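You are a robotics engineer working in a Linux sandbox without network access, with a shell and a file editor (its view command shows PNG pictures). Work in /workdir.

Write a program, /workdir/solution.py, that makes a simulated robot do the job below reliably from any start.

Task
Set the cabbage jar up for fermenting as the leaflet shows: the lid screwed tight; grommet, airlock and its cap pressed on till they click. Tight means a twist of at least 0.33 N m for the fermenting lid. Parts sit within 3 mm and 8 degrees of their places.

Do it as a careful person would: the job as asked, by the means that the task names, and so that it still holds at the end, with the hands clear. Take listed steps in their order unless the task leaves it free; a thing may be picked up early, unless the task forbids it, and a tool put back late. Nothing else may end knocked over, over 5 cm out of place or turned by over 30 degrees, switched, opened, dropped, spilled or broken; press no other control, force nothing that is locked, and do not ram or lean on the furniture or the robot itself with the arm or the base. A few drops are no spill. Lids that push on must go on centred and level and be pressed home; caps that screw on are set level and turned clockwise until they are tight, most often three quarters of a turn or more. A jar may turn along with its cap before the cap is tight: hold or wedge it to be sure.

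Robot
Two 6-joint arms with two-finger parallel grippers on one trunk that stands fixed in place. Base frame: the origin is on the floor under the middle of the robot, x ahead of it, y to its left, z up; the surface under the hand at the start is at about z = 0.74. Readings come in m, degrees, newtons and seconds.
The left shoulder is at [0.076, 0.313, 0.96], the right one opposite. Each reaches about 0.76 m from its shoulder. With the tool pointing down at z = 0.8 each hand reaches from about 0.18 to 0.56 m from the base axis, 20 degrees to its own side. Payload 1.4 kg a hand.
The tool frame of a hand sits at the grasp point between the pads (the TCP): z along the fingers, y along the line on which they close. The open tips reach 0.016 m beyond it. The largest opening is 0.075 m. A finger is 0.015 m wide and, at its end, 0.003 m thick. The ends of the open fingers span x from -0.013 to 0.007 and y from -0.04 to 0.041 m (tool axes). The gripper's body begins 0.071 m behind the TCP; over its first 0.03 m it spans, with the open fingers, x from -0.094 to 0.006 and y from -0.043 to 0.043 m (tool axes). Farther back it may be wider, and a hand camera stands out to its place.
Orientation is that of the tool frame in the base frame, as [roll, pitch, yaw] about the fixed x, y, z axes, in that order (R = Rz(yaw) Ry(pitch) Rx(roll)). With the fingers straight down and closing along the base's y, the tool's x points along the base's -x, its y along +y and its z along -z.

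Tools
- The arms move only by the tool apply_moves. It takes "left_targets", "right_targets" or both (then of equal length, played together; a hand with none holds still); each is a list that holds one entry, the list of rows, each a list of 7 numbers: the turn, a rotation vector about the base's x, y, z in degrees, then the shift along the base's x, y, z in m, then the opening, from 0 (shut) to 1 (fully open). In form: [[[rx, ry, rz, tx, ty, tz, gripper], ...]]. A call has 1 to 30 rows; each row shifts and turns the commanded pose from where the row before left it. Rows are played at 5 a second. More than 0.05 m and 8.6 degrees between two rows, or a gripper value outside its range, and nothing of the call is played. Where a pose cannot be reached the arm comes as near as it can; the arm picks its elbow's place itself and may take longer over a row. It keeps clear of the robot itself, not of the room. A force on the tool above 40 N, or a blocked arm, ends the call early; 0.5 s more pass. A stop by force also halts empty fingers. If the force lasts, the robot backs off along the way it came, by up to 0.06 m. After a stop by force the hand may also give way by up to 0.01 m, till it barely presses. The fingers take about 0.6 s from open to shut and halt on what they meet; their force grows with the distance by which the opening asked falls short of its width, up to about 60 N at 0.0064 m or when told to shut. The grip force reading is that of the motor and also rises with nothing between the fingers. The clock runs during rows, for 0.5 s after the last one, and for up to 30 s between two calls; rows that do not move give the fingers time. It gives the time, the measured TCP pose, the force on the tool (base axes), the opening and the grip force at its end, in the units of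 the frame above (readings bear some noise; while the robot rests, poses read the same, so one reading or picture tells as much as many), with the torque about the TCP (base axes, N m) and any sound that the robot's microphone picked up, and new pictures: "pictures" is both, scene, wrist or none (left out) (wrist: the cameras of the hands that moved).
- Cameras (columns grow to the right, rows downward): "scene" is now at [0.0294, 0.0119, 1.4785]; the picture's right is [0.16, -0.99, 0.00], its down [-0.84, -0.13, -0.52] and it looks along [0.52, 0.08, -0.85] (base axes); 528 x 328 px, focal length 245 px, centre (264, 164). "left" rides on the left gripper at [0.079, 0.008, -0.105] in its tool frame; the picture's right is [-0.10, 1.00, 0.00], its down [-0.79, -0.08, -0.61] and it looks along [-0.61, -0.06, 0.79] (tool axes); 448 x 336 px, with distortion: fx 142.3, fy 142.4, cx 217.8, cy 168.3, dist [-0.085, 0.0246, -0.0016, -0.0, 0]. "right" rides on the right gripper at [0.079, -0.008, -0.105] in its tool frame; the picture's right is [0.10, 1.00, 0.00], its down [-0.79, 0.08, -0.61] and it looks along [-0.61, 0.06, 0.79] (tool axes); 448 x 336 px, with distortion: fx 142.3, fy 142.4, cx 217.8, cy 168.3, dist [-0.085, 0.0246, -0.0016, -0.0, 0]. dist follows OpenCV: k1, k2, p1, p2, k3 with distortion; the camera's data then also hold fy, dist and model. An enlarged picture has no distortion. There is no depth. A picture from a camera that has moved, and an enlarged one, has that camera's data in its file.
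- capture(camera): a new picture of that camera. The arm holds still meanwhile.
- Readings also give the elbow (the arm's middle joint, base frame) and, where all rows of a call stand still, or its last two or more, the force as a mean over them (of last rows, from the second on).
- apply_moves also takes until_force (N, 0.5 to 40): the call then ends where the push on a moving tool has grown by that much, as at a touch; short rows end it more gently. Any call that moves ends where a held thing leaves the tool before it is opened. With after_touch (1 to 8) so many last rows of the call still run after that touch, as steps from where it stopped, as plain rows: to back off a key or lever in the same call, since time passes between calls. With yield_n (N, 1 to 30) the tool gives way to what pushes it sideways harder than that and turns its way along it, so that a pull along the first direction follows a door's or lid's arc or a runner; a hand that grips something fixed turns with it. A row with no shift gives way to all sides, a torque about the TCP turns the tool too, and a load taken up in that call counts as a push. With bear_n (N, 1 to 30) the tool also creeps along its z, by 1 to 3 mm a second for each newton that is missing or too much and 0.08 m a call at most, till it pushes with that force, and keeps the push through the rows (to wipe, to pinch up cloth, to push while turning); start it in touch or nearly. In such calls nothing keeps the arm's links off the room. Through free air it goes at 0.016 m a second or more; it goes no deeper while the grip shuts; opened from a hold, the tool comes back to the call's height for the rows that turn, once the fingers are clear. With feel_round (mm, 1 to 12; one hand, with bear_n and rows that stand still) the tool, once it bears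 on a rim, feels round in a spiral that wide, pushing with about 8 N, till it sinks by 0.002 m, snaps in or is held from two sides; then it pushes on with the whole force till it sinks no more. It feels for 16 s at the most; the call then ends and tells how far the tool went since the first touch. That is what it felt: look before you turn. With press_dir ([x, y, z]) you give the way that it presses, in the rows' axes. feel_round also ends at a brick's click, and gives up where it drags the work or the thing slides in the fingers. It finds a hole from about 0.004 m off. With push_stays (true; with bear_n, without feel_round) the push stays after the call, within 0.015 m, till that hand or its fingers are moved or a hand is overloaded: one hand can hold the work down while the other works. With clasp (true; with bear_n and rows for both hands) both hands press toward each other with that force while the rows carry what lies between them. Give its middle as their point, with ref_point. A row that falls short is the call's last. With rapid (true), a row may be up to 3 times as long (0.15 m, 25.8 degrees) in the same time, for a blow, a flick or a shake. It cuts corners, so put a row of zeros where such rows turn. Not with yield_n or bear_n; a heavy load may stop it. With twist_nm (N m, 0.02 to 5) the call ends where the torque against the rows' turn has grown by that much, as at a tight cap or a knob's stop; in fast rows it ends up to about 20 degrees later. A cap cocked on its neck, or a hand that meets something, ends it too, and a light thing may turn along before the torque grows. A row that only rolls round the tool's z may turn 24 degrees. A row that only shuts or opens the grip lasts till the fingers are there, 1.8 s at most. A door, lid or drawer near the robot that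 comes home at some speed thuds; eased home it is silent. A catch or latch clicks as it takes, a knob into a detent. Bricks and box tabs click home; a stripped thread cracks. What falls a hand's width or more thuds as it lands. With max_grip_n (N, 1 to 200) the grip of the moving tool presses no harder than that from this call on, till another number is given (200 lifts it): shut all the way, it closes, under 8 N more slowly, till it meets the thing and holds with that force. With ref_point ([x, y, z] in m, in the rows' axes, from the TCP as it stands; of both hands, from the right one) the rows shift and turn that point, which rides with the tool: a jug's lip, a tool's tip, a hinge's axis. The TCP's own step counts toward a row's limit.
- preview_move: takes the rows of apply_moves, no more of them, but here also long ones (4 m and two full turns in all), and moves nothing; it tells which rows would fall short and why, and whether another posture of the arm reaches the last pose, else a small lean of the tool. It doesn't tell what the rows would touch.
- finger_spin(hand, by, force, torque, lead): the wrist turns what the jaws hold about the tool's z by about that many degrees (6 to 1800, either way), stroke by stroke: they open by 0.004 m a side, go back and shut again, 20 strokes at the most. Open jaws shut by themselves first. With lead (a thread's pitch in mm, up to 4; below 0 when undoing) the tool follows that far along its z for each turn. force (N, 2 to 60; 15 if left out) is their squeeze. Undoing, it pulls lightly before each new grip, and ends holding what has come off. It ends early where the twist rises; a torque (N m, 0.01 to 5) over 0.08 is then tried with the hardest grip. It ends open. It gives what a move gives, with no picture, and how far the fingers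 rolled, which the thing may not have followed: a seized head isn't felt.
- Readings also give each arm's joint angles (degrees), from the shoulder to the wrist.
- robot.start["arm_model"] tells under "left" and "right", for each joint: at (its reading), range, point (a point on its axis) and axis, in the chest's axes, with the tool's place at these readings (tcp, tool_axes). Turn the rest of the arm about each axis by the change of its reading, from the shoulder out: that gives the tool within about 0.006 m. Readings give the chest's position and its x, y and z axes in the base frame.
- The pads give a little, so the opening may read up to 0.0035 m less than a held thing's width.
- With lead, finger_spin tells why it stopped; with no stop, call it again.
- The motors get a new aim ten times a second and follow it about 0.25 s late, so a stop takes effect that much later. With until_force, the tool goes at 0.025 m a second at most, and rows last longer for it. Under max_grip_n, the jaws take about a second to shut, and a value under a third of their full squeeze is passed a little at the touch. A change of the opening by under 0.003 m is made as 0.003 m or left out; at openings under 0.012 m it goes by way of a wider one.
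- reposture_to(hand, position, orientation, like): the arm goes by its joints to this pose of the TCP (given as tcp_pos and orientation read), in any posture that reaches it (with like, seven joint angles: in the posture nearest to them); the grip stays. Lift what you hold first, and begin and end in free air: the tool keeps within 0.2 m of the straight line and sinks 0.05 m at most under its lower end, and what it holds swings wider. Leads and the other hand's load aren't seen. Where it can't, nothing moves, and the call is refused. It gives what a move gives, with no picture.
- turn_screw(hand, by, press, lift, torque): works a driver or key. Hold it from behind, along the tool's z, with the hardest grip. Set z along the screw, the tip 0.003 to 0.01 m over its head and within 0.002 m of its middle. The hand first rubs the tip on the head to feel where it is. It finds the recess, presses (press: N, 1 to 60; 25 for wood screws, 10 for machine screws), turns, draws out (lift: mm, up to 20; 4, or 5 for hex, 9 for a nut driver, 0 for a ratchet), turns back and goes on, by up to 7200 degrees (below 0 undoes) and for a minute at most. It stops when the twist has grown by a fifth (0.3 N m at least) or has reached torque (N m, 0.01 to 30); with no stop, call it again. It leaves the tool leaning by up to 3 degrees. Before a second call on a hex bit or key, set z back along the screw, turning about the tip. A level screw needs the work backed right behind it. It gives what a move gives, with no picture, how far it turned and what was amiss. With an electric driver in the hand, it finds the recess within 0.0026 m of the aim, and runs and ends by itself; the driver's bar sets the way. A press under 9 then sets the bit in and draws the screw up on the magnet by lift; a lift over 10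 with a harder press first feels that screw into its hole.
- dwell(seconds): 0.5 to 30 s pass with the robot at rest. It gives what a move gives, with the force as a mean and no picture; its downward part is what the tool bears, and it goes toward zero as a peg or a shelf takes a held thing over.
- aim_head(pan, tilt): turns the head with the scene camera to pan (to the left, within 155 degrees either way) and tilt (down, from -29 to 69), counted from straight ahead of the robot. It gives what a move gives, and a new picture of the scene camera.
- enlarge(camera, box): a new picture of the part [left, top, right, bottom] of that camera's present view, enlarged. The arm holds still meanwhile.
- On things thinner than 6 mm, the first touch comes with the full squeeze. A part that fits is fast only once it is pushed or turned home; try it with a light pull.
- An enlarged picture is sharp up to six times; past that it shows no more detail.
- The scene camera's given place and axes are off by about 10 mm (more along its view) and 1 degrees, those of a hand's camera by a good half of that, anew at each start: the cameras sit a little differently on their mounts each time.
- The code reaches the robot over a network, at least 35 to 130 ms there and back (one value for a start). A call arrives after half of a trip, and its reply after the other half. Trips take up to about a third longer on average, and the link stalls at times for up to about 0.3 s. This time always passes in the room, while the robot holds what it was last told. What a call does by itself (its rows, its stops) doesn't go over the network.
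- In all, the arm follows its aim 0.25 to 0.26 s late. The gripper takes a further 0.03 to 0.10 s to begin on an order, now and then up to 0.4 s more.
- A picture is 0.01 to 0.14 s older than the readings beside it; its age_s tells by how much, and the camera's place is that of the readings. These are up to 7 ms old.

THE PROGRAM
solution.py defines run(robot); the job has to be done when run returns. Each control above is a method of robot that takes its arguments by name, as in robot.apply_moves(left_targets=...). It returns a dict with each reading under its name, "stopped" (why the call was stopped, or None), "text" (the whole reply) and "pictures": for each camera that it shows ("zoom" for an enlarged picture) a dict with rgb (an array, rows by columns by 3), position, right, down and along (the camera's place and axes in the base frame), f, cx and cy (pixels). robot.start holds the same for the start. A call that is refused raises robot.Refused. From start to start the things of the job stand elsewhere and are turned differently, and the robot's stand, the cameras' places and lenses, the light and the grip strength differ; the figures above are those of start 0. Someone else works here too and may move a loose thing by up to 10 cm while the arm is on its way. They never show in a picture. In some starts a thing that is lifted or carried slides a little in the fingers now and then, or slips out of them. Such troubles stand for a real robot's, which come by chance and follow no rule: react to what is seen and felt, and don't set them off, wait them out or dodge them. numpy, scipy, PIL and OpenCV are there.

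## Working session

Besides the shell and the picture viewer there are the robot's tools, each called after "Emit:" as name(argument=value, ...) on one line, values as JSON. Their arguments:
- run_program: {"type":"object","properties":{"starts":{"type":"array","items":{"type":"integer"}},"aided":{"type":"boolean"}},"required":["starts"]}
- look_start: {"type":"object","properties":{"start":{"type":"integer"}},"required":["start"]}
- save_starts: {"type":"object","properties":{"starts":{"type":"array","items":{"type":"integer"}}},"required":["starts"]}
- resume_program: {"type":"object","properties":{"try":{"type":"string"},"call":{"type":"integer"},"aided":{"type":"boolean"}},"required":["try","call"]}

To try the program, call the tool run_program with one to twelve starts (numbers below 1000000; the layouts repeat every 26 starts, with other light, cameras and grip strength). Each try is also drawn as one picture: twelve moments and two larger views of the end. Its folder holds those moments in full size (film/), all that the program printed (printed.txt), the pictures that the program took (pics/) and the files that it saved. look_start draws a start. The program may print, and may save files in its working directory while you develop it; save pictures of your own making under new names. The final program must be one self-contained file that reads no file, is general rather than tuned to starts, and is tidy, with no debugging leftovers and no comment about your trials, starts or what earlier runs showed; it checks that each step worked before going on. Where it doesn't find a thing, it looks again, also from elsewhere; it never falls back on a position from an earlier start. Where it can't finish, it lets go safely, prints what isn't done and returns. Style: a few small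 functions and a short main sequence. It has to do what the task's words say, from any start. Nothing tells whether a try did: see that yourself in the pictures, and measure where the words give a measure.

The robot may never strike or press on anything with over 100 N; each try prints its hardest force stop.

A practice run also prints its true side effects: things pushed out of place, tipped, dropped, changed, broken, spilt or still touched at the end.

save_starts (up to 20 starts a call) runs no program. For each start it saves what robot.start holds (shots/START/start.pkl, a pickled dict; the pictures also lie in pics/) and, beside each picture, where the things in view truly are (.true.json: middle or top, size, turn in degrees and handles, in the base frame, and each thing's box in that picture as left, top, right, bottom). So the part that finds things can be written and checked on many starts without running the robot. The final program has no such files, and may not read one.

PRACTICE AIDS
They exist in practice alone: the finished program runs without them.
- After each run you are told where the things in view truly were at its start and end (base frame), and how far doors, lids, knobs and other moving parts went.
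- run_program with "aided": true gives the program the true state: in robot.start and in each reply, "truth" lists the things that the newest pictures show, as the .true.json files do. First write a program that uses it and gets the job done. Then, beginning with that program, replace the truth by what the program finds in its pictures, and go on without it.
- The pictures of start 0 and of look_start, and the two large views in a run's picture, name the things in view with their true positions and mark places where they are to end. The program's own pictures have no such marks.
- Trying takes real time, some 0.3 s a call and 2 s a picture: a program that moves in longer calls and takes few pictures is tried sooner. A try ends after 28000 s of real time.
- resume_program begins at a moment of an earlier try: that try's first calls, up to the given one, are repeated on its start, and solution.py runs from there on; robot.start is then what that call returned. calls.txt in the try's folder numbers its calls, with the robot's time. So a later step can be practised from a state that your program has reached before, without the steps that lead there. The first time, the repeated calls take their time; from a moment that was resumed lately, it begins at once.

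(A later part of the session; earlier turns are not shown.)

```bash
cd /workdir && cat vis.py arm.py
```

```text
from geo import *
from parts import *

# ---------------------------------------------------------------- pictures

def camera_pose(picture):
    axes = np.array([picture["right"], picture["down"], picture["along"]]).T
    return pose(picture["position"], Rotation.from_matrix(axes).as_rotvec())


def chroma(rgb):
    """Red and blue against green, and brightness, all as logarithms."""
    level = np.log(cv2.GaussianBlur(rgb.astype(np.float32), (0, 0), 1) + 8)
    return np.dstack([level[..., 0] - level[..., 1], level[..., 2] - level[..., 1], level.mean(2)])


def sample(image, pixels):
    pixels = pixels.astype(np.float32)
    return cv2.remap(image, pixels[..., 0], pixels[..., 1], cv2.INTER_LINEAR, borderMode=cv2.BORDER_REPLICATE)


class View:
    """A picture, with its camera's pose and the table's colour as that camera sees it."""

    def __init__(self, picture, camera, wood):
        self.rgb, self.camera, self.f = picture["rgb"], camera, picture["f"]
        self.centre = np.array([picture["cx"], picture["cy"]]) - 0.5
        self.size = np.array(self.rgb.shape[1::-1])
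        self.hidden = np.zeros(self.rgb.shape[:2], np.float32)
        level = cv2.GaussianBlur(np.log(self.rgb.astype(np.float32) + 25), (0, 0), 0.8)
        self.slopes = np.gradient(level, axis=(1, 0))
        self.colours = chroma(self.rgb) - np.float32([*wood, 0])
        table = norm(self.colours[..., :2], axis=2) < 0.08
        self.colours[..., 2] -= np.median(self.colours[table, 2] if table.mean() > 0.05 else self.colours[..., 2])

    def pixels(self, points):
        local = (points - self.camera[:3, 3]) @ self.camera[:3, :3]
        return self.centre + self.f * local[..., :2] / np.maximum(local[..., 2:], 0.01)

    def ray(self, pixel):
        return unit(self.camera[:3, :3] @ np.r_[(pixel - self.centre) / self.f, 1])

    def point(self, pixel, height):
        ray = self.ray(pixel)
        return self.camera[:3, 3] + ray * (height - self.camera[2, 3]) / ray[2]

    def scale(self, point):
        return self.f / ((point - self.camera[:3, 3]) @ self.camera[:3, 2])

    def shows(self, pixels, margin=4):
        return ((pixels > margin) & (pixels < self.size - margin)).all(-1)

    def likeness(self, colour):
        red, blue, tolerance, least, most = colour
        light = self.colours[..., 2]
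        off = (np.hypot(self.colours[..., 0] - red, self.colours[..., 1] - blue) / tolerance) ** 2
        return 1 / (1 + (off + ((light - light.clip(least, most)) / 0.15) ** 2) ** 3)

    def silhouette(self, shape, T):
        mask = np.zeros(self.hidden.shape, np.uint8)
        a = np.round(self.pixels(moved(T, shape.mesh))).astype(np.int32)
        b = np.roll(a, -1, 0)
        for patch in np.stack([a[:, :-1], a[:, 1:], b[:, 1:], b[:, :-1]], 2).reshape(-1, 4, 2):
            cv2.fillConvexPoly(mask, patch, 1)
        return mask

    def hide(self, mask):
        self.hidden = np.maximum(self.hidden, cv2.dilate(mask, np.ones((9, 9))))


class Edges:
    """The edges of a shape at a pose, and those that a view shows across them within reach pixels."""

    def __init__(self, view, shape, T, likeness, reach):
        eye = moved(inv(T), view.camera[None, :3, 3])[0]
        points, tangents, weight = shape.edges(eye, 4 * norm(eye - shape.middle) / view.f)
        points = moved(T, points)
        pixels = view.pixels(points)
        along = unit(view.pixels(points + 1e-4 * tangents @ T[:3, :3].T) - pixels)
        self.keep = keep = view.shows(pixels) & (sample(view.hidden, pixels[None])[0] == 0)
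        if keep.sum() < 12:
            raise Setback("a part is out of sight")
        self.points, self.pixels, along, self.weight = points[keep], pixels[keep], along[keep], weight[keep]
        across = along[:, ::-1] * [1, -1]
        local = (self.points - view.camera[:3, 3]) @ view.camera[:3, :3]
        shift = np.c_[across, -(across * local[:, :2]).sum(1) / local[:, 2]] * view.f / local[:, 2:] @ view.camera[:3, :3].T
        self.motion = np.c_[shift, np.cross(self.points - T[:3, 3], shift)]
        self.steps = np.arange(-reach, reach + 0.1, 0.5)
        line = self.pixels[:, None] + self.steps[:, None] * across[:, None]
        dx, dy = (sum(sample(slope, line + k * along[:, None]) for k in (-1.5, 0, 1.5)) / 3 for slope in view.slopes)
        crossing, running = (((dx * d[:, None, :1] + dy * d[:, None, 1:]) ** 2).sum(2) for d in (across, along))
        before, after = np.roll(crossing, 1, 1), np.roll(crossing, -1, 1)
        power = np.maximum(crossing - 2 * running, 0) * (crossing > np.maximum(before, after))
        power[:, [0, -1]] = 0
        own = np.maximum(*(sample(likeness, line + k * across[:, None]) for k in (-3, 3)))
        self.strength = power / (power + 0.018 ** 2) * (0.2 + 0.8 * own) * (sample(view.hidden, line) == 0)
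        self.offset = self.steps + 0.25 * np.clip((before - after) / np.minimum(before - 2 * crossing + after, -1e-9), -1, 1)

    def support(self, changes, blur):
        """How well the picture bears the edges out after each of these small changes of pose."""
        near = np.exp(-0.5 * ((self.steps[:, None] - self.steps) / blur) ** 2)
        table = np.sqrt(np.minimum(self.strength ** 2 @ near ** 2, 1))
        at = np.clip(2 * (changes @ self.motion.T - self.steps[0]) + 0.5, 0, len(self.steps) - 1).astype(int)
        return table[np.arange(len(table)), at]

    def pull(self, change, blur):
        """Information matrix and gradient with which the picture's edges pull on the pose."""
        miss = self.offset - (self.motion @ change)[:, None]
        share = self.strength * np.exp(-0.5 * (miss / blur) ** 2)
        share *= (self.weight / (share.sum(1) + 0.1) / (4 * blur ** 2))[:, None]
        return self.motion.T @ (self.motion * share.sum(1)[:, None]), self.motion.T @ (share * miss).sum(1)


@dataclass
class Fit:
    pose: np.ndarray
    quality: float        # share of the outline that the picture bears out
    evidence: float       # for telling one pose from another
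    rest: np.ndarray      # further change of pose that the picture alone asks for
    noise: np.ndarray     # covariance of the pose that the picture alone gives


def fit(view, thing, expected, doubt):
    """Fits a thing's edges to a view, near the expected pose; doubt is that pose's covariance."""
    likeness = view.likeness(thing.colour) if thing is not JAR else np.ones_like(view.hidden)
    T, firmness = expected, inv(doubt)
    for reach, blur, scatter in ((36, 4, 1), (16, 2.5, 0.35), (8, 1.5, 0.1), (4, 1, 0)):
        edges = Edges(view, thing.shape, T, likeness, reach)
        sofar = twist(expected, T)
        changes = RANDOM.multivariate_normal(np.zeros(6), doubt, 1500, method="cholesky") * np.linspace(0, 1.5 * scatter, 1500)[:, None] ** 0.5 * scatter ** 0.5
        cost = ((changes + sofar) @ firmness * (changes + sofar)).sum(1)
        change = changes[np.argmax(edges.support(changes, blur) @ edges.weight - 1.5 * cost)]
        for _ in range(5):
            information, gradient = edges.pull(change, blur)
            change = change + solve(information + firmness, gradient - firmness @ (sofar + change))
        T = nudged(T, change)
    support = edges.support(change[None], 1.3)[0]
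    noise = inv(information + inv(spread(0.1, 0.1, 3)))
    centre = edges.points.mean(0)
    sight = centre - view.camera[:3, 3]
    floor = spread(0.3 * MM, 0.3 * MM, 0.7 * DEG) * max(1, norm(sight) / 0.25) ** 2
    floor[:3, :3] += np.outer(sight, sight) * 0.005 ** 2
    A = lever(T[:3, 3] - centre)
    return Fit(T, np.average(support, weights=edges.weight ** 3), (support - 0.4) @ edges.weight,
               noise @ edges.pull(change, 1)[1], noise + A @ floor @ A.T)


def rest_turns(thing):
    """The ways in which a thing may come to rest."""
    if thing is JAR:
        return pose()[None]
    tilts = {0: 1, 16: 6, 180: 1, **({62: 12, 78: 16, 90: 24, 102: 16} if thing.lies else {})}
    return np.concatenate([leaning(tilt * DEG, np.arange(n) * 2 * np.pi / n) for tilt, n in tilts.items()])


def search(view, thing, allowed):
    """Looks for a thing in any attitude on the table, where allowed(point) holds; gives the best fit or None."""
    shape = thing.core or thing.shape
    likeness = view.likeness(thing.colour) * (1 - view.hidden)
    width = view.scale(view.point(view.size / 2, BOARD + shape.middle[2])) * shape.radius
    blobs = cv2.GaussianBlur(likeness, (0, 0), 0.6 * width) - 0.7 * cv2.GaussianBlur(likeness, (0, 0), 1.5 * width)
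    peaks = np.argwhere((blobs == cv2.dilate(blobs, np.ones((int(width), int(width))))) & (blobs > 0.04))[:, ::-1]
    peaks = [p for p in sorted(peaks, key=lambda p: -blobs[p[1], p[0]]) if allowed(view.point(p, BOARD + shape.middle[2]))]
    guesses = [guess for peak in peaks[:3] for guess in overlaps(view, thing, likeness, peak, int(width))]
    guesses.sort(key=lambda guess: -guess[0])
    fits = []
    for overlap, T in guesses[:8]:
        if overlap > max(0.35, guesses[0][0] - 0.12):
            A = lever(-T[:3, :3] @ shape.middle)
            fits.append(fit(view, thing, T, A @ spread(2 * MM + shape.radius / 12, 4 * MM, 7 * DEG) @ A.T))
    return max(fits, key=lambda found: found.evidence, default=None)


def overlaps(view, thing, likeness, peak, reach):
    """For each way of resting near a pixel, the best overlap of silhouette and colour, and its pose."""
    floor, core = TABLE if thing is JAR else (TABLE + BOARD) / 2, thing.core or thing.shape
    padded, seen = (np.pad(image, reach) for image in (likeness, 1 - view.hidden))
    for turn in rest_turns(thing):
        height = moved(thing.shape.resting(turn, np.zeros(3), floor), core.middle[None])[0, 2]
        mask = view.silhouette(core, thing.shape.resting(turn, view.point(peak, height), floor))
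        rim = cv2.dilate(mask, np.ones((reach // 3 * 2 + 1,) * 2))
        x, y, w, h = cv2.boundingRect(rim)
        inside, around, area = (cv2.matchTemplate(image[y:y + h + 2 * reach, x:x + w + 2 * reach],
                                                  part[y:y + h, x:x + w].astype(np.float32), cv2.TM_CCORR)
                                for image, part in ((padded, mask), (padded, rim - mask), (seen, mask)))
        _, overlap, _, shift = cv2.minMaxLoc(inside / (np.maximum(area, 0.7 * mask.sum()) + 1.5 * around))
        yield overlap, thing.shape.resting(turn, view.point(peak + shift - reach, height), floor)

from geo import *
from vis import *

# ---------------------------------------------------------------- the arms

TIP = 16 * MM
FULL_GAP = 75 * MM
DOWN = pose(turn=(0, np.pi, 0))
FINGER = np.array([(0, -5, 5, 2.5), (4, -9, 6, 3), (8, -13, 6.5, 3.3), (14, -19, 7, 4.5), (20, -25, 7, 6.5), (27, -31, 7, 9.5),
                   (35, -39, 7, 13), (43, -47, 7, 17), (52, -65, 7, 21), (60, -90, 7, 24), (75, -94, 7, 25)]) * MM


def block(xs, ys, zs):
    return np.stack(np.meshgrid(xs, ys, zs), -1).reshape(-1, 3)


HOUSING = MM * np.vstack([block(np.linspace(-94, 6, 5), (-45, 0, 45), (-60, -100)), block((-78, -44, -10), (-34, 0, 34), (-140, -185, -240)),
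                          *(block(x, (-32, 0, 32), z) for x, z in ((59, -120), (79, -105), (99, -90), (114, -110), (74, -140)))])


def finger_points(gap, side):
    """Points on a finger, in the tool frame; a row of FINGER is height over the tip, back, front and thickness."""
    return np.vstack([block(np.linspace(back, front, 2 + int((front - back) / 0.012)), side * (gap / 2 + np.array([0, thick])), TIP - height)
                      for height, back, front, thick in FINGER])


def hand_points(gap):
    return np.vstack([finger_points(gap, -1), finger_points(gap, 1), HOUSING])


class Arm:
    """One arm. Poses are true ones: error holds what is known of its joint offsets, sag and tool mounting."""
    JOINTS = [0, 1, 3, 4, 5, 6]
    PLAY = np.array([0.45, 1.55, 1.05, 1.1, 1.2, 0.85]) * DEG
    STIFFNESS = np.array([80, 80, 80, 12, 10, 10])
    DOUBT = np.r_[np.array([1, 1.5, 1.5, 3, 2.5, 3, 0, 2, 2, 2, 0, 0]) * DEG, [1.5 * MM] * 3, [0.7 * DEG] * 3]

    def __init__(self, robot, side):
        start, self.robot, self.side = robot.start, robot, side
        model = start["arm_model"][side]
        chest = pose(start["chest position"], Rotation.from_matrix(np.transpose(start["chest axes"])).as_rotvec())
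        self.zero, self.limits = (np.radians(model[key])[self.JOINTS] for key in ("at", "range"))
        self.axes = unit(np.array(model["axis"])[self.JOINTS] @ chest[:3, :3].T)
        self.pivots = moved(chest, np.array(model["point"])[self.JOINTS])
        self.screws = np.zeros((6, 4, 4))
        self.screws[:, :3, :3] = np.cross(np.eye(3), self.axes[:, None])
        self.screws[:, :3, 3] = np.cross(self.pivots, self.axes)
        self.end = chest @ pose(model["tcp"], Rotation.from_matrix(np.transpose(model["tool_axes"])).as_rotvec())
        self.error, self.bias, self.opening = np.zeros(18), np.zeros(6), FULL_GAP
        self.read(start)
        self.command = self.q.copy()
        self.lens = start["pictures"][side]
        self.mount = inv(self.reading) @ camera_pose(self.lens)
        self.wood, self.last_look = (0, 0), self.q
        self.held = self.in_hand = None

    def chain(self, q):
        """Tool poses and Jacobians for joint angles, by the maker's model."""
        T, axes, pivots = np.broadcast_to(np.eye(4), q.shape[:-1] + (4, 4)), [], []
        for i, screw in enumerate(self.screws):
            axes.append(T[..., :3, :3] @ self.axes[i])
            pivots.append(T[..., :3, :3] @ self.pivots[i] + T[..., :3, 3])
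            angle = (q[..., i] - self.zero[i])[..., None, None]
            T = T @ (np.eye(4) + np.sin(angle) * screw + (1 - np.cos(angle)) * (screw @ screw))
        T, axes, pivots = T @ self.end, np.stack(axes, -1), np.stack(pivots, -1)
        return T, np.concatenate([np.cross(axes, T[..., :3, 3:] - pivots, axis=-2), axes], -2)

    def slack(self, q):
        return self.error[:6] + self.error[6:12] * self.chain(q)[1][..., 2, :]

    def tool(self, q=None):
        q = self.q if q is None else q
        return self.chain(q + self.slack(q))[0] @ pose(self.error[12:15], self.error[15:])

    def camera(self):
        return self.tool() @ self.mount

    def sensitivity(self, point):
        """How a point that rides with the tool shifts and turns with each entry of error."""
        T, J = self.tool(), self.chain(self.q + self.slack(self.q))[1]
        return lever(point - T[:3, 3]) @ np.c_[J, J * J[2], np.kron(np.eye(2), T[:3, :3])]

    def joints(self, T, near=None):
        """Joint readings for true tool poses, and their margin to the limits (negative: out of reach)."""
        T = T @ inv(pose(self.error[12:15], self.error[15:]))
        q = np.array(np.broadcast_to(np.array([0, 40, 95, 30, 90, 0]) * DEG if near is None else near, T.shape[:-2] + (6,)))
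        if near is None:
            away = T[..., :3, 3] - self.pivots[0]
            q[..., 0] = np.arctan2(away[..., 1], away[..., 0])
            q[..., 5] = twist(self.chain(q)[0], T)[..., 5] * -1
        weights = np.array([1, 1, 1, 0.2, 0.2, 0.2])
        for _ in range(18):
            now, J = self.chain(q)
            miss, J = twist(now, T) * weights, J * weights[:, None]
            step = solve(J.swapaxes(-1, -2) @ J + 3e-5 * np.eye(6), J.swapaxes(-1, -2) @ miss[..., None])[..., 0]
            q += step / np.maximum(1, abs(step).max(-1, keepdims=True) / 0.4)
            q[..., 2] = np.maximum(q[..., 2], 10 * DEG)
        q[..., 5] = (q[..., 5] + np.pi) % (2 * np.pi) - np.pi
        q -= self.slack(q - self.slack(q))
        margin = np.minimum(q - self.limits[:, 0] - [0, 0, 22 * DEG, 0, 0, 0], self.limits[:, 1] - q).min(-1) - 4 * DEG
        return q, np.where(norm(miss, axis=-1) < 0.3 * MM, margin, -1)

    def read(self, reply):
        """Takes the readings over; the finely read tool pose sharpens the joint angles."""
        self.reply, self.gap = reply, reply[self.side + "_width"]
        turn = Rotation.from_euler("xyz", reply[self.side + "_orientation"], degrees=True)
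        self.reading = pose(reply[self.side + "_tcp_pos"], turn.as_rotvec())
        q = np.radians(reply[self.side + "_joint angles"])[self.JOINTS]
        T, J = self.chain(q)
        weights = np.array([10, 10, 10, 1, 1, 1])
        self.q = q + np.linalg.lstsq(np.vstack([J * weights[:, None], np.eye(6)]), np.r_[twist(T, self.reading) * weights, np.zeros(6)])[0]

    def send(self, commands, step=0.035, rest=0, **options):
        """Plays joint commands as rows; tells whether they all ran."""
        way = [self.command]
        for command in commands:
            change = twist(*self.chain(np.array([way[-1], command]))[0])
            count = 1 + int(max(norm(change[:3]) / step, norm(change[3:]) / (7 * DEG), abs(command - way[-1]).max() / (7 * DEG)))
            way += list(np.linspace(way[-1], command, count + 1)[1:])
        poses = self.chain(np.array(way + way[-1:] * rest))[0]
        changes = twist(poses[:-1], poses[1:])
        rows = np.c_[changes[:, 3:] / DEG, changes[:, :3], np.full(len(changes), min(1, self.opening / FULL_GAP))].tolist()
        self.command = way[-1]
        for first in range(0, len(rows), 30):
            self.read(self.robot.apply_moves(**{self.side + "_targets": [rows[first:first + 30]]}, pictures="none", **options))
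            if self.reply["stopped"]:
                self.stop = self.reply["stopped"]
                self.reset()
                return False
        return True

    def reset(self):
        """Commands the arm to where it stands, which ends any push."""
        self.command, self.bias = self.q.copy(), np.zeros(6)
        try:
            self.read(self.robot.reposture_to(hand=self.side, position=self.reply[self.side + "_tcp_pos"], orientation=self.reply[self.side + "_orientation"],
                                              like=self.reply[self.side + "_joint angles"]))
        except self.robot.Refused:
            pass

    def follow(self, path, push=None, **options):
        """Moves through joint angles, leading each joint by its play; push is a force for the tool to bear on things with."""
        start, last, way, commands = self.q, self.q.copy(), np.zeros(6), []
        for q in path:
            going = abs(q - last) > 0.08 * DEG
            way[going], last[going] = np.sign(q - last)[going], q[going]
            commands.append(q + way * self.PLAY + self.bias + (0 if push is None else push @ self.chain(q)[1][:3] / self.STIFFNESS))
        if not self.send(commands, **options):
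            raise Setback(self.stop)
        if push is None:
            lag = self.command - self.bias - self.q
            went = (abs(self.q - start) > 0.1 * DEG) & (way != 0)
            self.bias = (self.bias + np.where(went, 0.6 * (lag - way * self.PLAY), lag - lag.clip(-self.PLAY, self.PLAY))).clip(-3 * DEG, 3 * DEG)

    def line(self, T, step=0.01, **options):
        """Moves the tool straight to a pose."""
        start = self.tool()
        change = twist(start, T)
        count = 1 + int(max(norm(change[:3]) / step, norm(change[3:]) / (5 * DEG)))
        path, margin = self.joints(np.array([nudged(start, change * (i + 1) / count) for i in range(count)]), self.q)
        if margin.min() < -3 * DEG:
            raise Setback("a pose is out of reach")
        self.follow(path, **options)

    def settle(self, T, tolerance=0.6 * MM, point=np.zeros(3)):
        """Corrects, by as few joints as will do, till a point of the tool is where pose T has it."""
        for _ in range(6):
            carry = lever(T[:3, :3] @ point)
            miss = carry @ twist(self.tool(), T)
            if norm(miss[:3]) < tolerance and norm(miss[3:]) < 1.5 * DEG:
                break
            weights, free = np.array([1, 1, 0.6, 0.04, 0.04, 0.02]), np.ones(6, bool)
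            for _ in range(3):
                J = weights[:, None] * (carry @ self.chain(self.q)[1]) * free
                step = solve(J.T @ J + np.diag([0.1, 0.05, 0.05, 0.01, 0.01, 0.01]) ** 2, J.T @ (weights * miss))
                free &= abs(step) > 0.09 * DEG
            self.follow([self.q + step * free])

    def fingers(self, gap, squeeze=200):
        self.opening = gap
        self.send([], rest=6, max_grip_n=squeeze)


class Head:
    """The scene camera; error holds what is known of its true place."""
    DOUBT = np.r_[[12 * MM] * 3, [1.2 * DEG] * 3]
    side = "scene"

    def __init__(self):
        self.error, self.wood, self.lens = np.zeros(6), (0, 0), None

    def camera(self):
        return nudged(camera_pose(self.lens), self.error)

    def sensitivity(self, point):
        return lever(point - self.camera()[:3, 3])
```

```bash
cd /workdir && cat bench.py plan.py job.py
```

```text
from geo import *
from parts import *
from vis import *
from arm import *

# ---------------------------------------------------------------- what is known of the work place

WHITE = (-0.22, 0.27, 0.18, 0.1, 2)
BOARD_SIZES = np.array([(0.21, 0.15), (0.21, 0.17)])
LEAFLET_SIZE, LEAFLET_LEAN = (0.04, 0.43), 34 * DEG
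HOLDERS = [((-61, 36), Shape((0, 0), (15, 0), (15, 10), (0, 10))), ((20, 36), Shape((0, 0), (5, 0), (5, 12), (0, 12))),
           ((58, -36), Shape((0, 0), (11, 0), (11, 19), (0, 19)))]
WIDE = spread(0.05, 0.05, 30 * DEG)
STANDING = spread(0.05, 0.3 * MM, 0.1 * DEG)
CLEAR_FIT = 0.5


def box_distance(points, middle, half):
    out = abs(points - middle) - half
    return norm(np.maximum(out, 0), axis=-1) + np.minimum(out.max(-1), 0)


class Bench:
    """Both arms, the head and all things, tied together by one Kalman filter."""

    def __init__(self, robot):
        self.robot, self.arms, self.head = robot, [Arm(robot, "left"), Arm(robot, "right")], Head()
        self.eyes = [*self.arms, self.head]
        doubts = [eye.DOUBT for eye in self.eyes] + [np.ones(6)] * len(THINGS)
        ends = np.cumsum([len(doubt) for doubt in doubts])
        self.slot = {owner: slice(end - len(doubt), end) for owner, doubt, end in zip(self.eyes + THINGS, doubts, ends)}
        self.doubt = np.diag(np.concatenate(doubts) ** 2)
        self.boards, self.leaflet = [], None

    def believe(self, thing, T, doubt):
        slot = self.slot[thing]
        self.doubt[slot], self.doubt[:, slot] = 0, 0
        self.doubt[slot, slot], thing.pose = doubt, T

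    def loosen(self, thing, doubt):
        self.doubt[self.slot[thing], self.slot[thing]] += doubt

    def relation(self, eye, thing):
        H = np.zeros((6, len(self.doubt)))
        H[:, self.slot[thing]], H[:, self.slot[eye]] = np.eye(6), -eye.sensitivity(thing.pose[:3, 3])
        return H

    def update(self, H, miss, noise):
        gain = solve(H @ self.doubt @ H.T + noise, H @ self.doubt).T
        keep = np.eye(len(gain)) - gain @ H
        self.doubt = keep @ self.doubt @ keep.T + gain @ noise @ gain.T
        for eye in self.eyes:
            eye.error = eye.error + gain[self.slot[eye]] @ miss
        for thing in THINGS:
            if thing.pose is not None:
                thing.pose = nudged(thing.pose, gain[self.slot[thing]] @ miss)

    def absorb(self, eye, view, thing, found):
        """Takes a fit in; a thing that is not where it was thought to be has been moved."""
        for afresh in (thing.pose is None, True):
            if afresh and (thing is JAR or thing.home):
                self.believe(thing, pose(found.pose[:3, 3] * [1, 1, 0] + UP * home_height(thing)), STANDING if thing is JAR else spread(0.05, 3 * MM, 3 * DEG))
            elif afresh:
                self.believe(thing, found.pose, WIDE)
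            H, miss = self.relation(eye, thing), twist(thing.pose, spun_like(found.pose, thing.pose)) + found.rest
            if afresh or miss @ solve(H @ self.doubt @ H.T + found.noise, miss) < 40:
                break
        self.update(H, miss, found.noise)
        if not (thing.home or thing in (JAR, RING)):
            points = moved(thing.pose, thing.shape.points)
            gap = (points[:, 2] - self.floor(points)).min()
            if abs(gap) < 10 * MM:
                self.update(np.eye(len(self.doubt))[self.slot[thing]][2:3], np.array([-gap]), np.eye(1) * (2 * MM) ** 2)
        view.camera = eye.camera()

    def look(self, eye, point, size):
        """An enlarged view, size high, of a point."""
        lens, (x, y, z) = eye.lens, moved(inv(eye.camera()), point[None])[0]
        frame = np.array(lens["rgb"].shape[1::-1])
        half = frame * np.clip(size * lens["f"] / z / frame[1], 1 / 6, 1) / 2
        middle = np.clip([lens["cx"] + lens["f"] * x / z, lens["cy"] + lens["f"] * y / z], half, frame - half)
        box = np.round(np.r_[middle - half, middle + half]).astype(int).tolist()
        view = View(self.robot.enlarge(camera=eye.side, box=box)["pictures"]["zoom"], eye.camera(), eye.wood)
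        if eye is not self.head:
            for side in (-1, 1):
                outline = cv2.convexHull(view.pixels(moved(eye.tool(), finger_points(eye.gap, side))).astype(np.int32))
                view.hide(cv2.fillConvexPoly(np.zeros(view.hidden.shape, np.uint8), outline, 1))
            joints = np.arange(6) + self.slot[eye].start
            self.doubt[joints, joints] += (0.12 * DEG) ** 2 * min(1, abs(eye.q - eye.last_look).max())
            eye.last_look = eye.q
        return view

    def track(self, eye, view, thing):
        """Follows a thing that is about where it is thought to be; gives the fit if the view bears it out."""
        H = self.relation(eye, thing)
        found = fit(view, thing, thing.pose, H @ self.doubt @ H.T + spread(1 * MM, 1 * MM, 1 * DEG))
        if found.quality > CLEAR_FIT:
            self.absorb(eye, view, thing, found)
            return found

    def find(self, eye, view, thing):
        """Looks for a thing all over a view; gives the fit, if any."""
        found = search(view, thing, self.on_table)
        if found and found.quality > CLEAR_FIT:
            self.absorb(eye, view, thing, found)
            return found

    def on_table(self, point):
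        before_leaflet = point[0] < self.leaflet[0] + 0.02 or abs(point[1] - self.leaflet[1]) > LEAFLET_SIZE[1] / 2 + 0.02
        return before_leaflet and 0.17 < point[0] < 0.75 and -0.36 < point[1] < 0.52

    def map_fittings(self):
        """Aims the head and finds the table's colour, the two boards and the foot of the leaflet."""
        head = self.head
        head.lens = self.robot.aim_head(pan=5, tilt=58)["pictures"]["scene"]
        grid = np.stack(np.meshgrid(np.arange(0.2, 0.8, 0.002), np.arange(-0.35, 0.55, 0.002), [BOARD], indexing="ij"), -1)[:, :, 0]
        pixels = View(head.lens, head.camera(), (0, 0)).pixels(grid)
        head.wood = np.median(sample(chroma(head.lens["rgb"]), pixels[:75, 100:-100]), (0, 1))[:2]
        white = sample(View(head.lens, head.camera(), head.wood).likeness(WHITE), pixels)

        def sheet(size, zone):
            cells = np.round(np.array(size)[::-1] / 0.002).astype(int) | 1
            inside, around = (cv2.boxFilter(white, -1, tuple(cells + extra), normalize=False) for extra in (0, 10))
            return grid[zone][(2 * inside - around)[zone].argmax()][:2]

        x, y = grid[..., 0], grid[..., 1]
        self.boards = [sheet(size, (x < 0.56) & (abs(y - side) < 0.15)) for size, side in zip(BOARD_SIZES, (-0.1, 0.25))]
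        back = self.boards[0][0] + BOARD_SIZES[0, 0] / 2
        self.leaflet = sheet(LEAFLET_SIZE, (x > back + 0.02) & (x < back + 0.08)) - (LEAFLET_SIZE[0] / 2, 0)

    def floor(self, points):
        on_board = [(abs(points[:, :2] - middle) < size / 2 - 4 * MM).all(1) for middle, size in zip(self.boards, BOARD_SIZES)]
        return np.where(np.any(on_board, 0), BOARD, TABLE)

    def distances(self, points, supposed):
        """Distance of points from each obstacle in turn; supposed gives things another pose, or none."""
        yield np.min([points[..., 2] - TABLE] + [box_distance(points, np.r_[middle, TABLE], np.r_[size / 2, BOARD - TABLE])
                                                 for middle, size in zip(self.boards, BOARD_SIZES)], 0)
        yield box_distance(moved(inv(pose(np.r_[self.leaflet, TABLE], (0, LEAFLET_LEAN, 0))), points), (0.05, 0, 0.15), (0.05, LEAFLET_SIZE[1] / 2, 0.15))
        for offset, shape in HOLDERS:
            yield shape.distance(points - np.r_[self.boards[0] + np.array(offset) * MM, BOARD])
        for thing in THINGS:
            if (T := supposed.get(thing, thing.pose)) is not None:
                yield thing.shape.distance(moved(inv(T), points))

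    def crowding(self, T, points, comfort, supposed):
        """Cost of having points, carried by poses T, near obstacles; 1 at a touch and steep beyond."""
        leeway = 0.04 * np.maximum(norm(points - UP * TIP, axis=1) - 0.02, 0)
        gaps = np.array([(distance - leeway).min(-1) for distance in self.distances(moved(T, points), supposed)])
        return (np.maximum(1 - gaps / comfort, 0) ** 2 + np.maximum(-gaps, 0) / (0.3 * MM)).sum(0)


def home_height(thing):
    return TABLE if thing is JAR else home_height(thing.base) + thing.seat * MM

from geo import *
from parts import *
from vis import *
from arm import *
from bench import *

# ---------------------------------------------------------------- planning

SPINS = pose(turn=np.outer(np.arange(24) * 15 * DEG, UP))
TILTS = np.array([0, 8, 16, 24, 32, 40, 50, 60, 75, 90, 105, -10, -20, -30, -45, -60, -75, -90, -105, -120]) * DEG
HOVER = 45 * MM
HOPELESS = 25
WORK_SPOT = np.array([0.26, -0.01, TABLE])


def grips(thing):
    """Tool poses in a thing's frame, one for each of TILTS; a positive tilt lowers the camera."""
    height, _, beyond, _ = thing.grip
    return pose(UP * height * MM) @ pose(turn=np.outer(-TILTS, (0, 1, 0))) @ DOWN @ pose(UP * (beyond * MM - TIP))


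def open_gap(thing):
    return min(FULL_GAP, (thing.grip[1] + 14) * MM)


def rate(bench, arm, thing, where, holds, gap, rise):
    """Costs and tool poses, by spin and hold, for having a thing in hand at a pose and rise above it."""
    T = where @ SPINS[:, None] @ holds
    cost = np.full(T.shape[:2], 1e3)
    good = T[..., 2, 2] < 0.3
    q, margin = arm.joints(T[good])
    margin = np.minimum(margin, arm.joints(raised(T[good], rise), q)[1])
    good[good], q, margin = margin > 0, q[margin > 0], margin[margin > 0]
    if good.any():
        hand = hand_points(gap)
        cost[good] = bench.crowding(T[good], hand, 9 * MM, {thing: where}) + bench.crowding(raised(T[good], 20 * MM), hand, 6 * MM, {thing: where})
        wrist = norm(moved(T[good], np.array([[-0.044, 0, -0.24]]))[:, 0, :2] - arm.pivots[0, :2], axis=1)
        cost[good] += np.exp(-margin / (6 * DEG)) + 0.2 * q[:, 5] ** 2 + (q[:, 4] - np.pi / 2) ** 2 + 0.15 * norm(q - arm.q, axis=1)
        cost[good] += np.maximum(0.16 - wrist, 0) / 0.015
    return cost, T


def seat_pose(thing, height):
    """Pose of a thing with its foot so many mm over that of its base."""
    if thing is JAR:
        return pose(WORK_SPOT + UP * height * MM)
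    over = DISC if thing is WEIGHT else thing.base
    base = thing.base.pose
    if thing.base is JAR:
        return pose(np.r_[(over.pose[:2, 3] + base[:2, 3]) / 2, base[2, 3] + height * MM])
    return base @ pose(UP * height * MM)


def spare_poses(bench, arm, thing):
    """Poses in which to set a thing down on free table, so as to take it anew."""
    spots = np.array([(x, np.sign(arm.pivots[0, 1]) * y, TABLE + 0.02) for x in (0.3, 0.27, 0.33) for y in (0.18, 0.24, 0.3)])
    room = np.min(list(bench.distances(spots, {thing: None}))[1:], 0)
    spot = spots[np.minimum(room, 0.11).argmax()]
    turns = [pose()] * (thing is not BODY) + list(leaning(90 * DEG, np.arange(8) * 45 * DEG)) * (thing in (BODY, FLOAT))
    return [thing.shape.resting(turn, spot, TABLE) for turn in turns]


def route(bench, thing):
    """The arm and grasp to take a thing with, and a spare pose if it cannot go home in that grasp."""
    holds, gap, best = grips(thing), open_gap(thing), (HOPELESS,)
    awkward = thing.fussy * (abs(TILTS) / DEG - thing.tilt) ** 2 / 20 ** 2 + 1.5 * (TILTS < -5 * DEG)
    for arm in bench.arms:
        pick, grasps = rate(bench, arm, thing, thing.pose, holds, gap, HOVER)
        if pick.min() > best[0]:
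            continue
        final = rate(bench, arm, thing, seat_pose(thing, thing.release), holds, (thing.grip[1] + 6) * MM,
                     (thing.entry - thing.release + 25) * MM)[0].min(0) + awkward
        onward = [(final, None)]
        if (pick + final).min() > 5 and thing is not JAR:
            for spare in spare_poses(bench, arm, thing):
                there = rate(bench, arm, thing, spare, holds, gap, HOVER)[0].min(0)
                onward.append((there / 2 + (there + final).min() + 2, spare))
        for cost, spare in onward:
            at = np.unravel_index((pick + cost).argmin(), pick.shape)
            if (pick + cost)[at] < best[0]:
                best = (pick + cost)[at], arm, grasps[at], spare
    if len(best) == 1:
        raise Setback(f"no way to take the {thing.name}")
    return best[1:]


def travel(bench, arm, T):
    """Moves an arm through free air to a pose, round whatever is in the way."""
    goal, margin = arm.joints(T)
    if margin < -3 * DEG:
        raise Setback("a pose is out of reach")
    points = hand_points(arm.gap)
    if arm.held:
        points = np.vstack([points, moved(arm.in_hand, arm.held.shape.points)])
    share = np.linspace(0, 1, 4 + int(norm(goal - arm.q) / (8 * DEG)))[1:, None]
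    direct = arm.q + share * (goal - arm.q)
    waves = np.sin(np.pi * share) ** 0.7 * np.c_[share ** 0, np.cos(np.pi * share)]
    bends, best = np.zeros((1, 2, 6)), None
    for scatter in (12, 9, 6, 4, 2, 0):
        paths = direct + waves @ bends
        crowding = bench.crowding(arm.tool(paths), points, 35 * MM, {arm.held: None})
        low, high = arm.limits[:, 0] + np.array([3, 3, 22, 3, 3, 3]) * DEG, arm.limits[:, 1] - 3 * DEG
        cost = crowding.mean(1) + 0.5 * norm(bends, axis=(1, 2)) ** 2 + 100 * abs(paths - paths.clip(low, high))[:, :-1].sum((1, 2))
        best = cost.argmin()
        if crowding[best].max() < crowding[best, [0, -1]].max() + 0.05 or not scatter:
            break
        bends = bends[best] + RANDOM.normal(size=(30, 2, 6)) * np.array([1, 1, 1, 1, 0.3, 0.3]) * scatter * DEG * (np.arange(30) > 0)[:, None, None]
    if crowding[best].max() > crowding[best, [0, -1]].max() + 10:
        raise Setback("no free way")
    arm.follow(paths[best])

from geo import *
from parts import *
from vis import *
from arm import *
from bench import *
from plan import *

# ---------------------------------------------------------------- looking

def middle_of(thing):
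    return moved(thing.pose, thing.shape.middle[None])[0]


def park(bench, arm):
    side = np.sign(arm.pivots[0, 1])
    T = pose((0.25, 0.42 * side, 0.87), UP * 25 * DEG * side) @ DOWN
    if norm(twist(arm.tool(), T)[:3]) > 0.04:
        travel(bench, arm, T)


def reach(bench, arm, T):
    """Brings an arm to a pose, with the other out of its way."""
    park(bench, bench.arms[arm is bench.arms[0]])
    travel(bench, arm, T)


def fingertip(view, tip, knuckle):
    """The pixel of a finger's very end, which stands out dark before the table."""
    pixel = view.pixels(tip)
    way, corner = unit(pixel - view.pixels(knuckle)), np.maximum(pixel.astype(int) - 45, 0)
    patch = view.rgb[corner[1]:corner[1] + 90, corner[0]:corner[0] + 90] @ np.float32([1, 0, -0.5])
    patch = cv2.resize(cv2.GaussianBlur(patch, (0, 0), 0.8), None, fx=4, fy=4).clip(0, 255).astype(np.uint8)
    _, labels = cv2.connectedComponents(cv2.threshold(patch, 0, 1, cv2.THRESH_BINARY_INV | cv2.THRESH_OTSU)[1])
    finger = np.argwhere(labels == np.bincount(labels[-1], labels[-1] > 0).argmax())[:, ::-1] / 4 - 0.375 + corner
    return finger[finger @ way > (finger @ way).max() - 3].mean(0) + 1.5 * way


def calibrate(arm, bench):
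    """Finds where a hand's camera sits from the fingertips that it sees, and how the table looks to it."""
    A, b = [], []
    for gap in (0.03, FULL_GAP):
        arm.fingers(gap)
        view = bench.look(arm, arm.tool()[:3, 3], 0.1)
        arm.wood, view.camera = np.median(chroma(view.rgb)[:80], (0, 1))[:2], arm.mount
        for side in (-1, 1):
            tip = np.array([5 * MM, side * (arm.gap / 2 + 1.1 * MM), TIP])
            ray = view.ray(fingertip(view, tip, tip + np.array([0, 2 * side, -10]) * MM))
            A.append(np.eye(3) - np.outer(ray, ray))
            b.append(A[-1] @ (tip - arm.mount[:3, 3]))
    shift, residue = np.linalg.lstsq(np.vstack(A), np.hstack(b))[:2]
    if residue[0] < (2 * MM) ** 2:
        arm.mount = pose(shift) @ arm.mount
    return shift, residue ** 0.5


def survey(bench):
    """Finds the loose things with the head's camera."""
    for arm in bench.arms:
        park(bench, arm)
    bench.map_fittings()
    wanted = [thing for thing in THINGS if not thing.home]
    for x in (0.5, 0.28):
        views = [bench.look(bench.head, np.array([x, y, BOARD]), 0.33) for y in (0.33, 0.06, -0.21)]
        for thing in list(wanted):
            fits = [(found, view) for view in views if (found := search(view, thing, bench.on_table)) and found.quality > CLEAR_FIT]
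            if fits:
                found, view = max(fits, key=lambda pair: pair[0].evidence)
                bench.absorb(bench.head, view, thing, found)
                wanted.remove(thing)
        if not wanted:
            break
    return wanted


def inspect(bench, thing):
    """Looks at a thing from close by with the hand that has the best view of it."""
    middle = middle_of(thing) + UP * 0.06 * (thing is JAR)
    holds = pose(turn=np.outer(-TILTS[:6], (0, 1, 0))) @ DOWN @ pose(UP * -0.07)
    best = (HOPELESS,)
    for arm in bench.arms:
        cost, T = rate(bench, arm, None, pose(middle), holds, FULL_GAP, 0)
        cost += 3 - 3 * abs((T @ arm.mount)[..., :3, 2] @ thing.pose[:3, 2])
        if cost.min() < best[0]:
            best = cost.min(), arm, T[np.unravel_index(cost.argmin(), cost.shape)]
    if len(best) == 1:
        raise Setback(f"the {thing.name} is out of reach")
    arm = best[1]
    arm.opening = FULL_GAP
    reach(bench, arm, best[2])
    if not bench.find(arm, bench.look(arm, middle, 0.07 + 1.6 * max(thing.shape.radius, thing.shape.height / 2)), thing):
        raise Setback(f"the {thing.name} is not where it was")


def watch(bench, arm, thing):
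    """Looks at a thing that lies before the fingers."""
    view = bench.look(arm, middle_of(thing) + UP * 0.05 * (thing is JAR), 0.045 + 1.6 * max(thing.shape.radius, thing.shape.height / 2))
    if not bench.track(arm, view, thing):
        raise Setback(f"the {thing.name} is not where it was")


# ---------------------------------------------------------------- handling

def grasp(bench, arm, thing, T):
    """Takes a thing at tool pose T, homing in on it by sight."""
    hold = inv(thing.pose) @ T
    arm.opening = max(open_gap(thing), 0.055)
    reach(bench, arm, raised(T, HOVER))
    watch(bench, arm, thing)
    arm.opening = open_gap(thing)
    arm.line(raised(thing.pose @ hold, 18 * MM))
    watch(bench, arm, thing)
    arm.line(thing.pose @ hold, 0.006)
    arm.settle(thing.pose @ hold, 1 * MM)
    arm.fingers(0, thing.grip[3])
    if abs(arm.gap - (thing.grip[1] - 1.5) * MM) > 4 * MM:
        raise Setback(f"the fingers missed the {thing.name}")
    arm.held, arm.in_hand = thing, inv(arm.tool()) @ thing.pose
    arm.in_hand[1, 3] -= moved(arm.in_hand, UP[None] * thing.grip[0] * MM)[0, 1]


def let_go(bench, arm):
    """Opens the fingers a little and draws them up and away."""
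    thing = arm.held
    bench.believe(thing, arm.tool() @ arm.in_hand, spread(2 * MM, 3 * MM, 4 * DEG))
    arm.held = None
    arm.fingers(min(FULL_GAP, (thing.grip[1] + 7) * MM))
    arm.line(raised(arm.tool(), HOVER))
```

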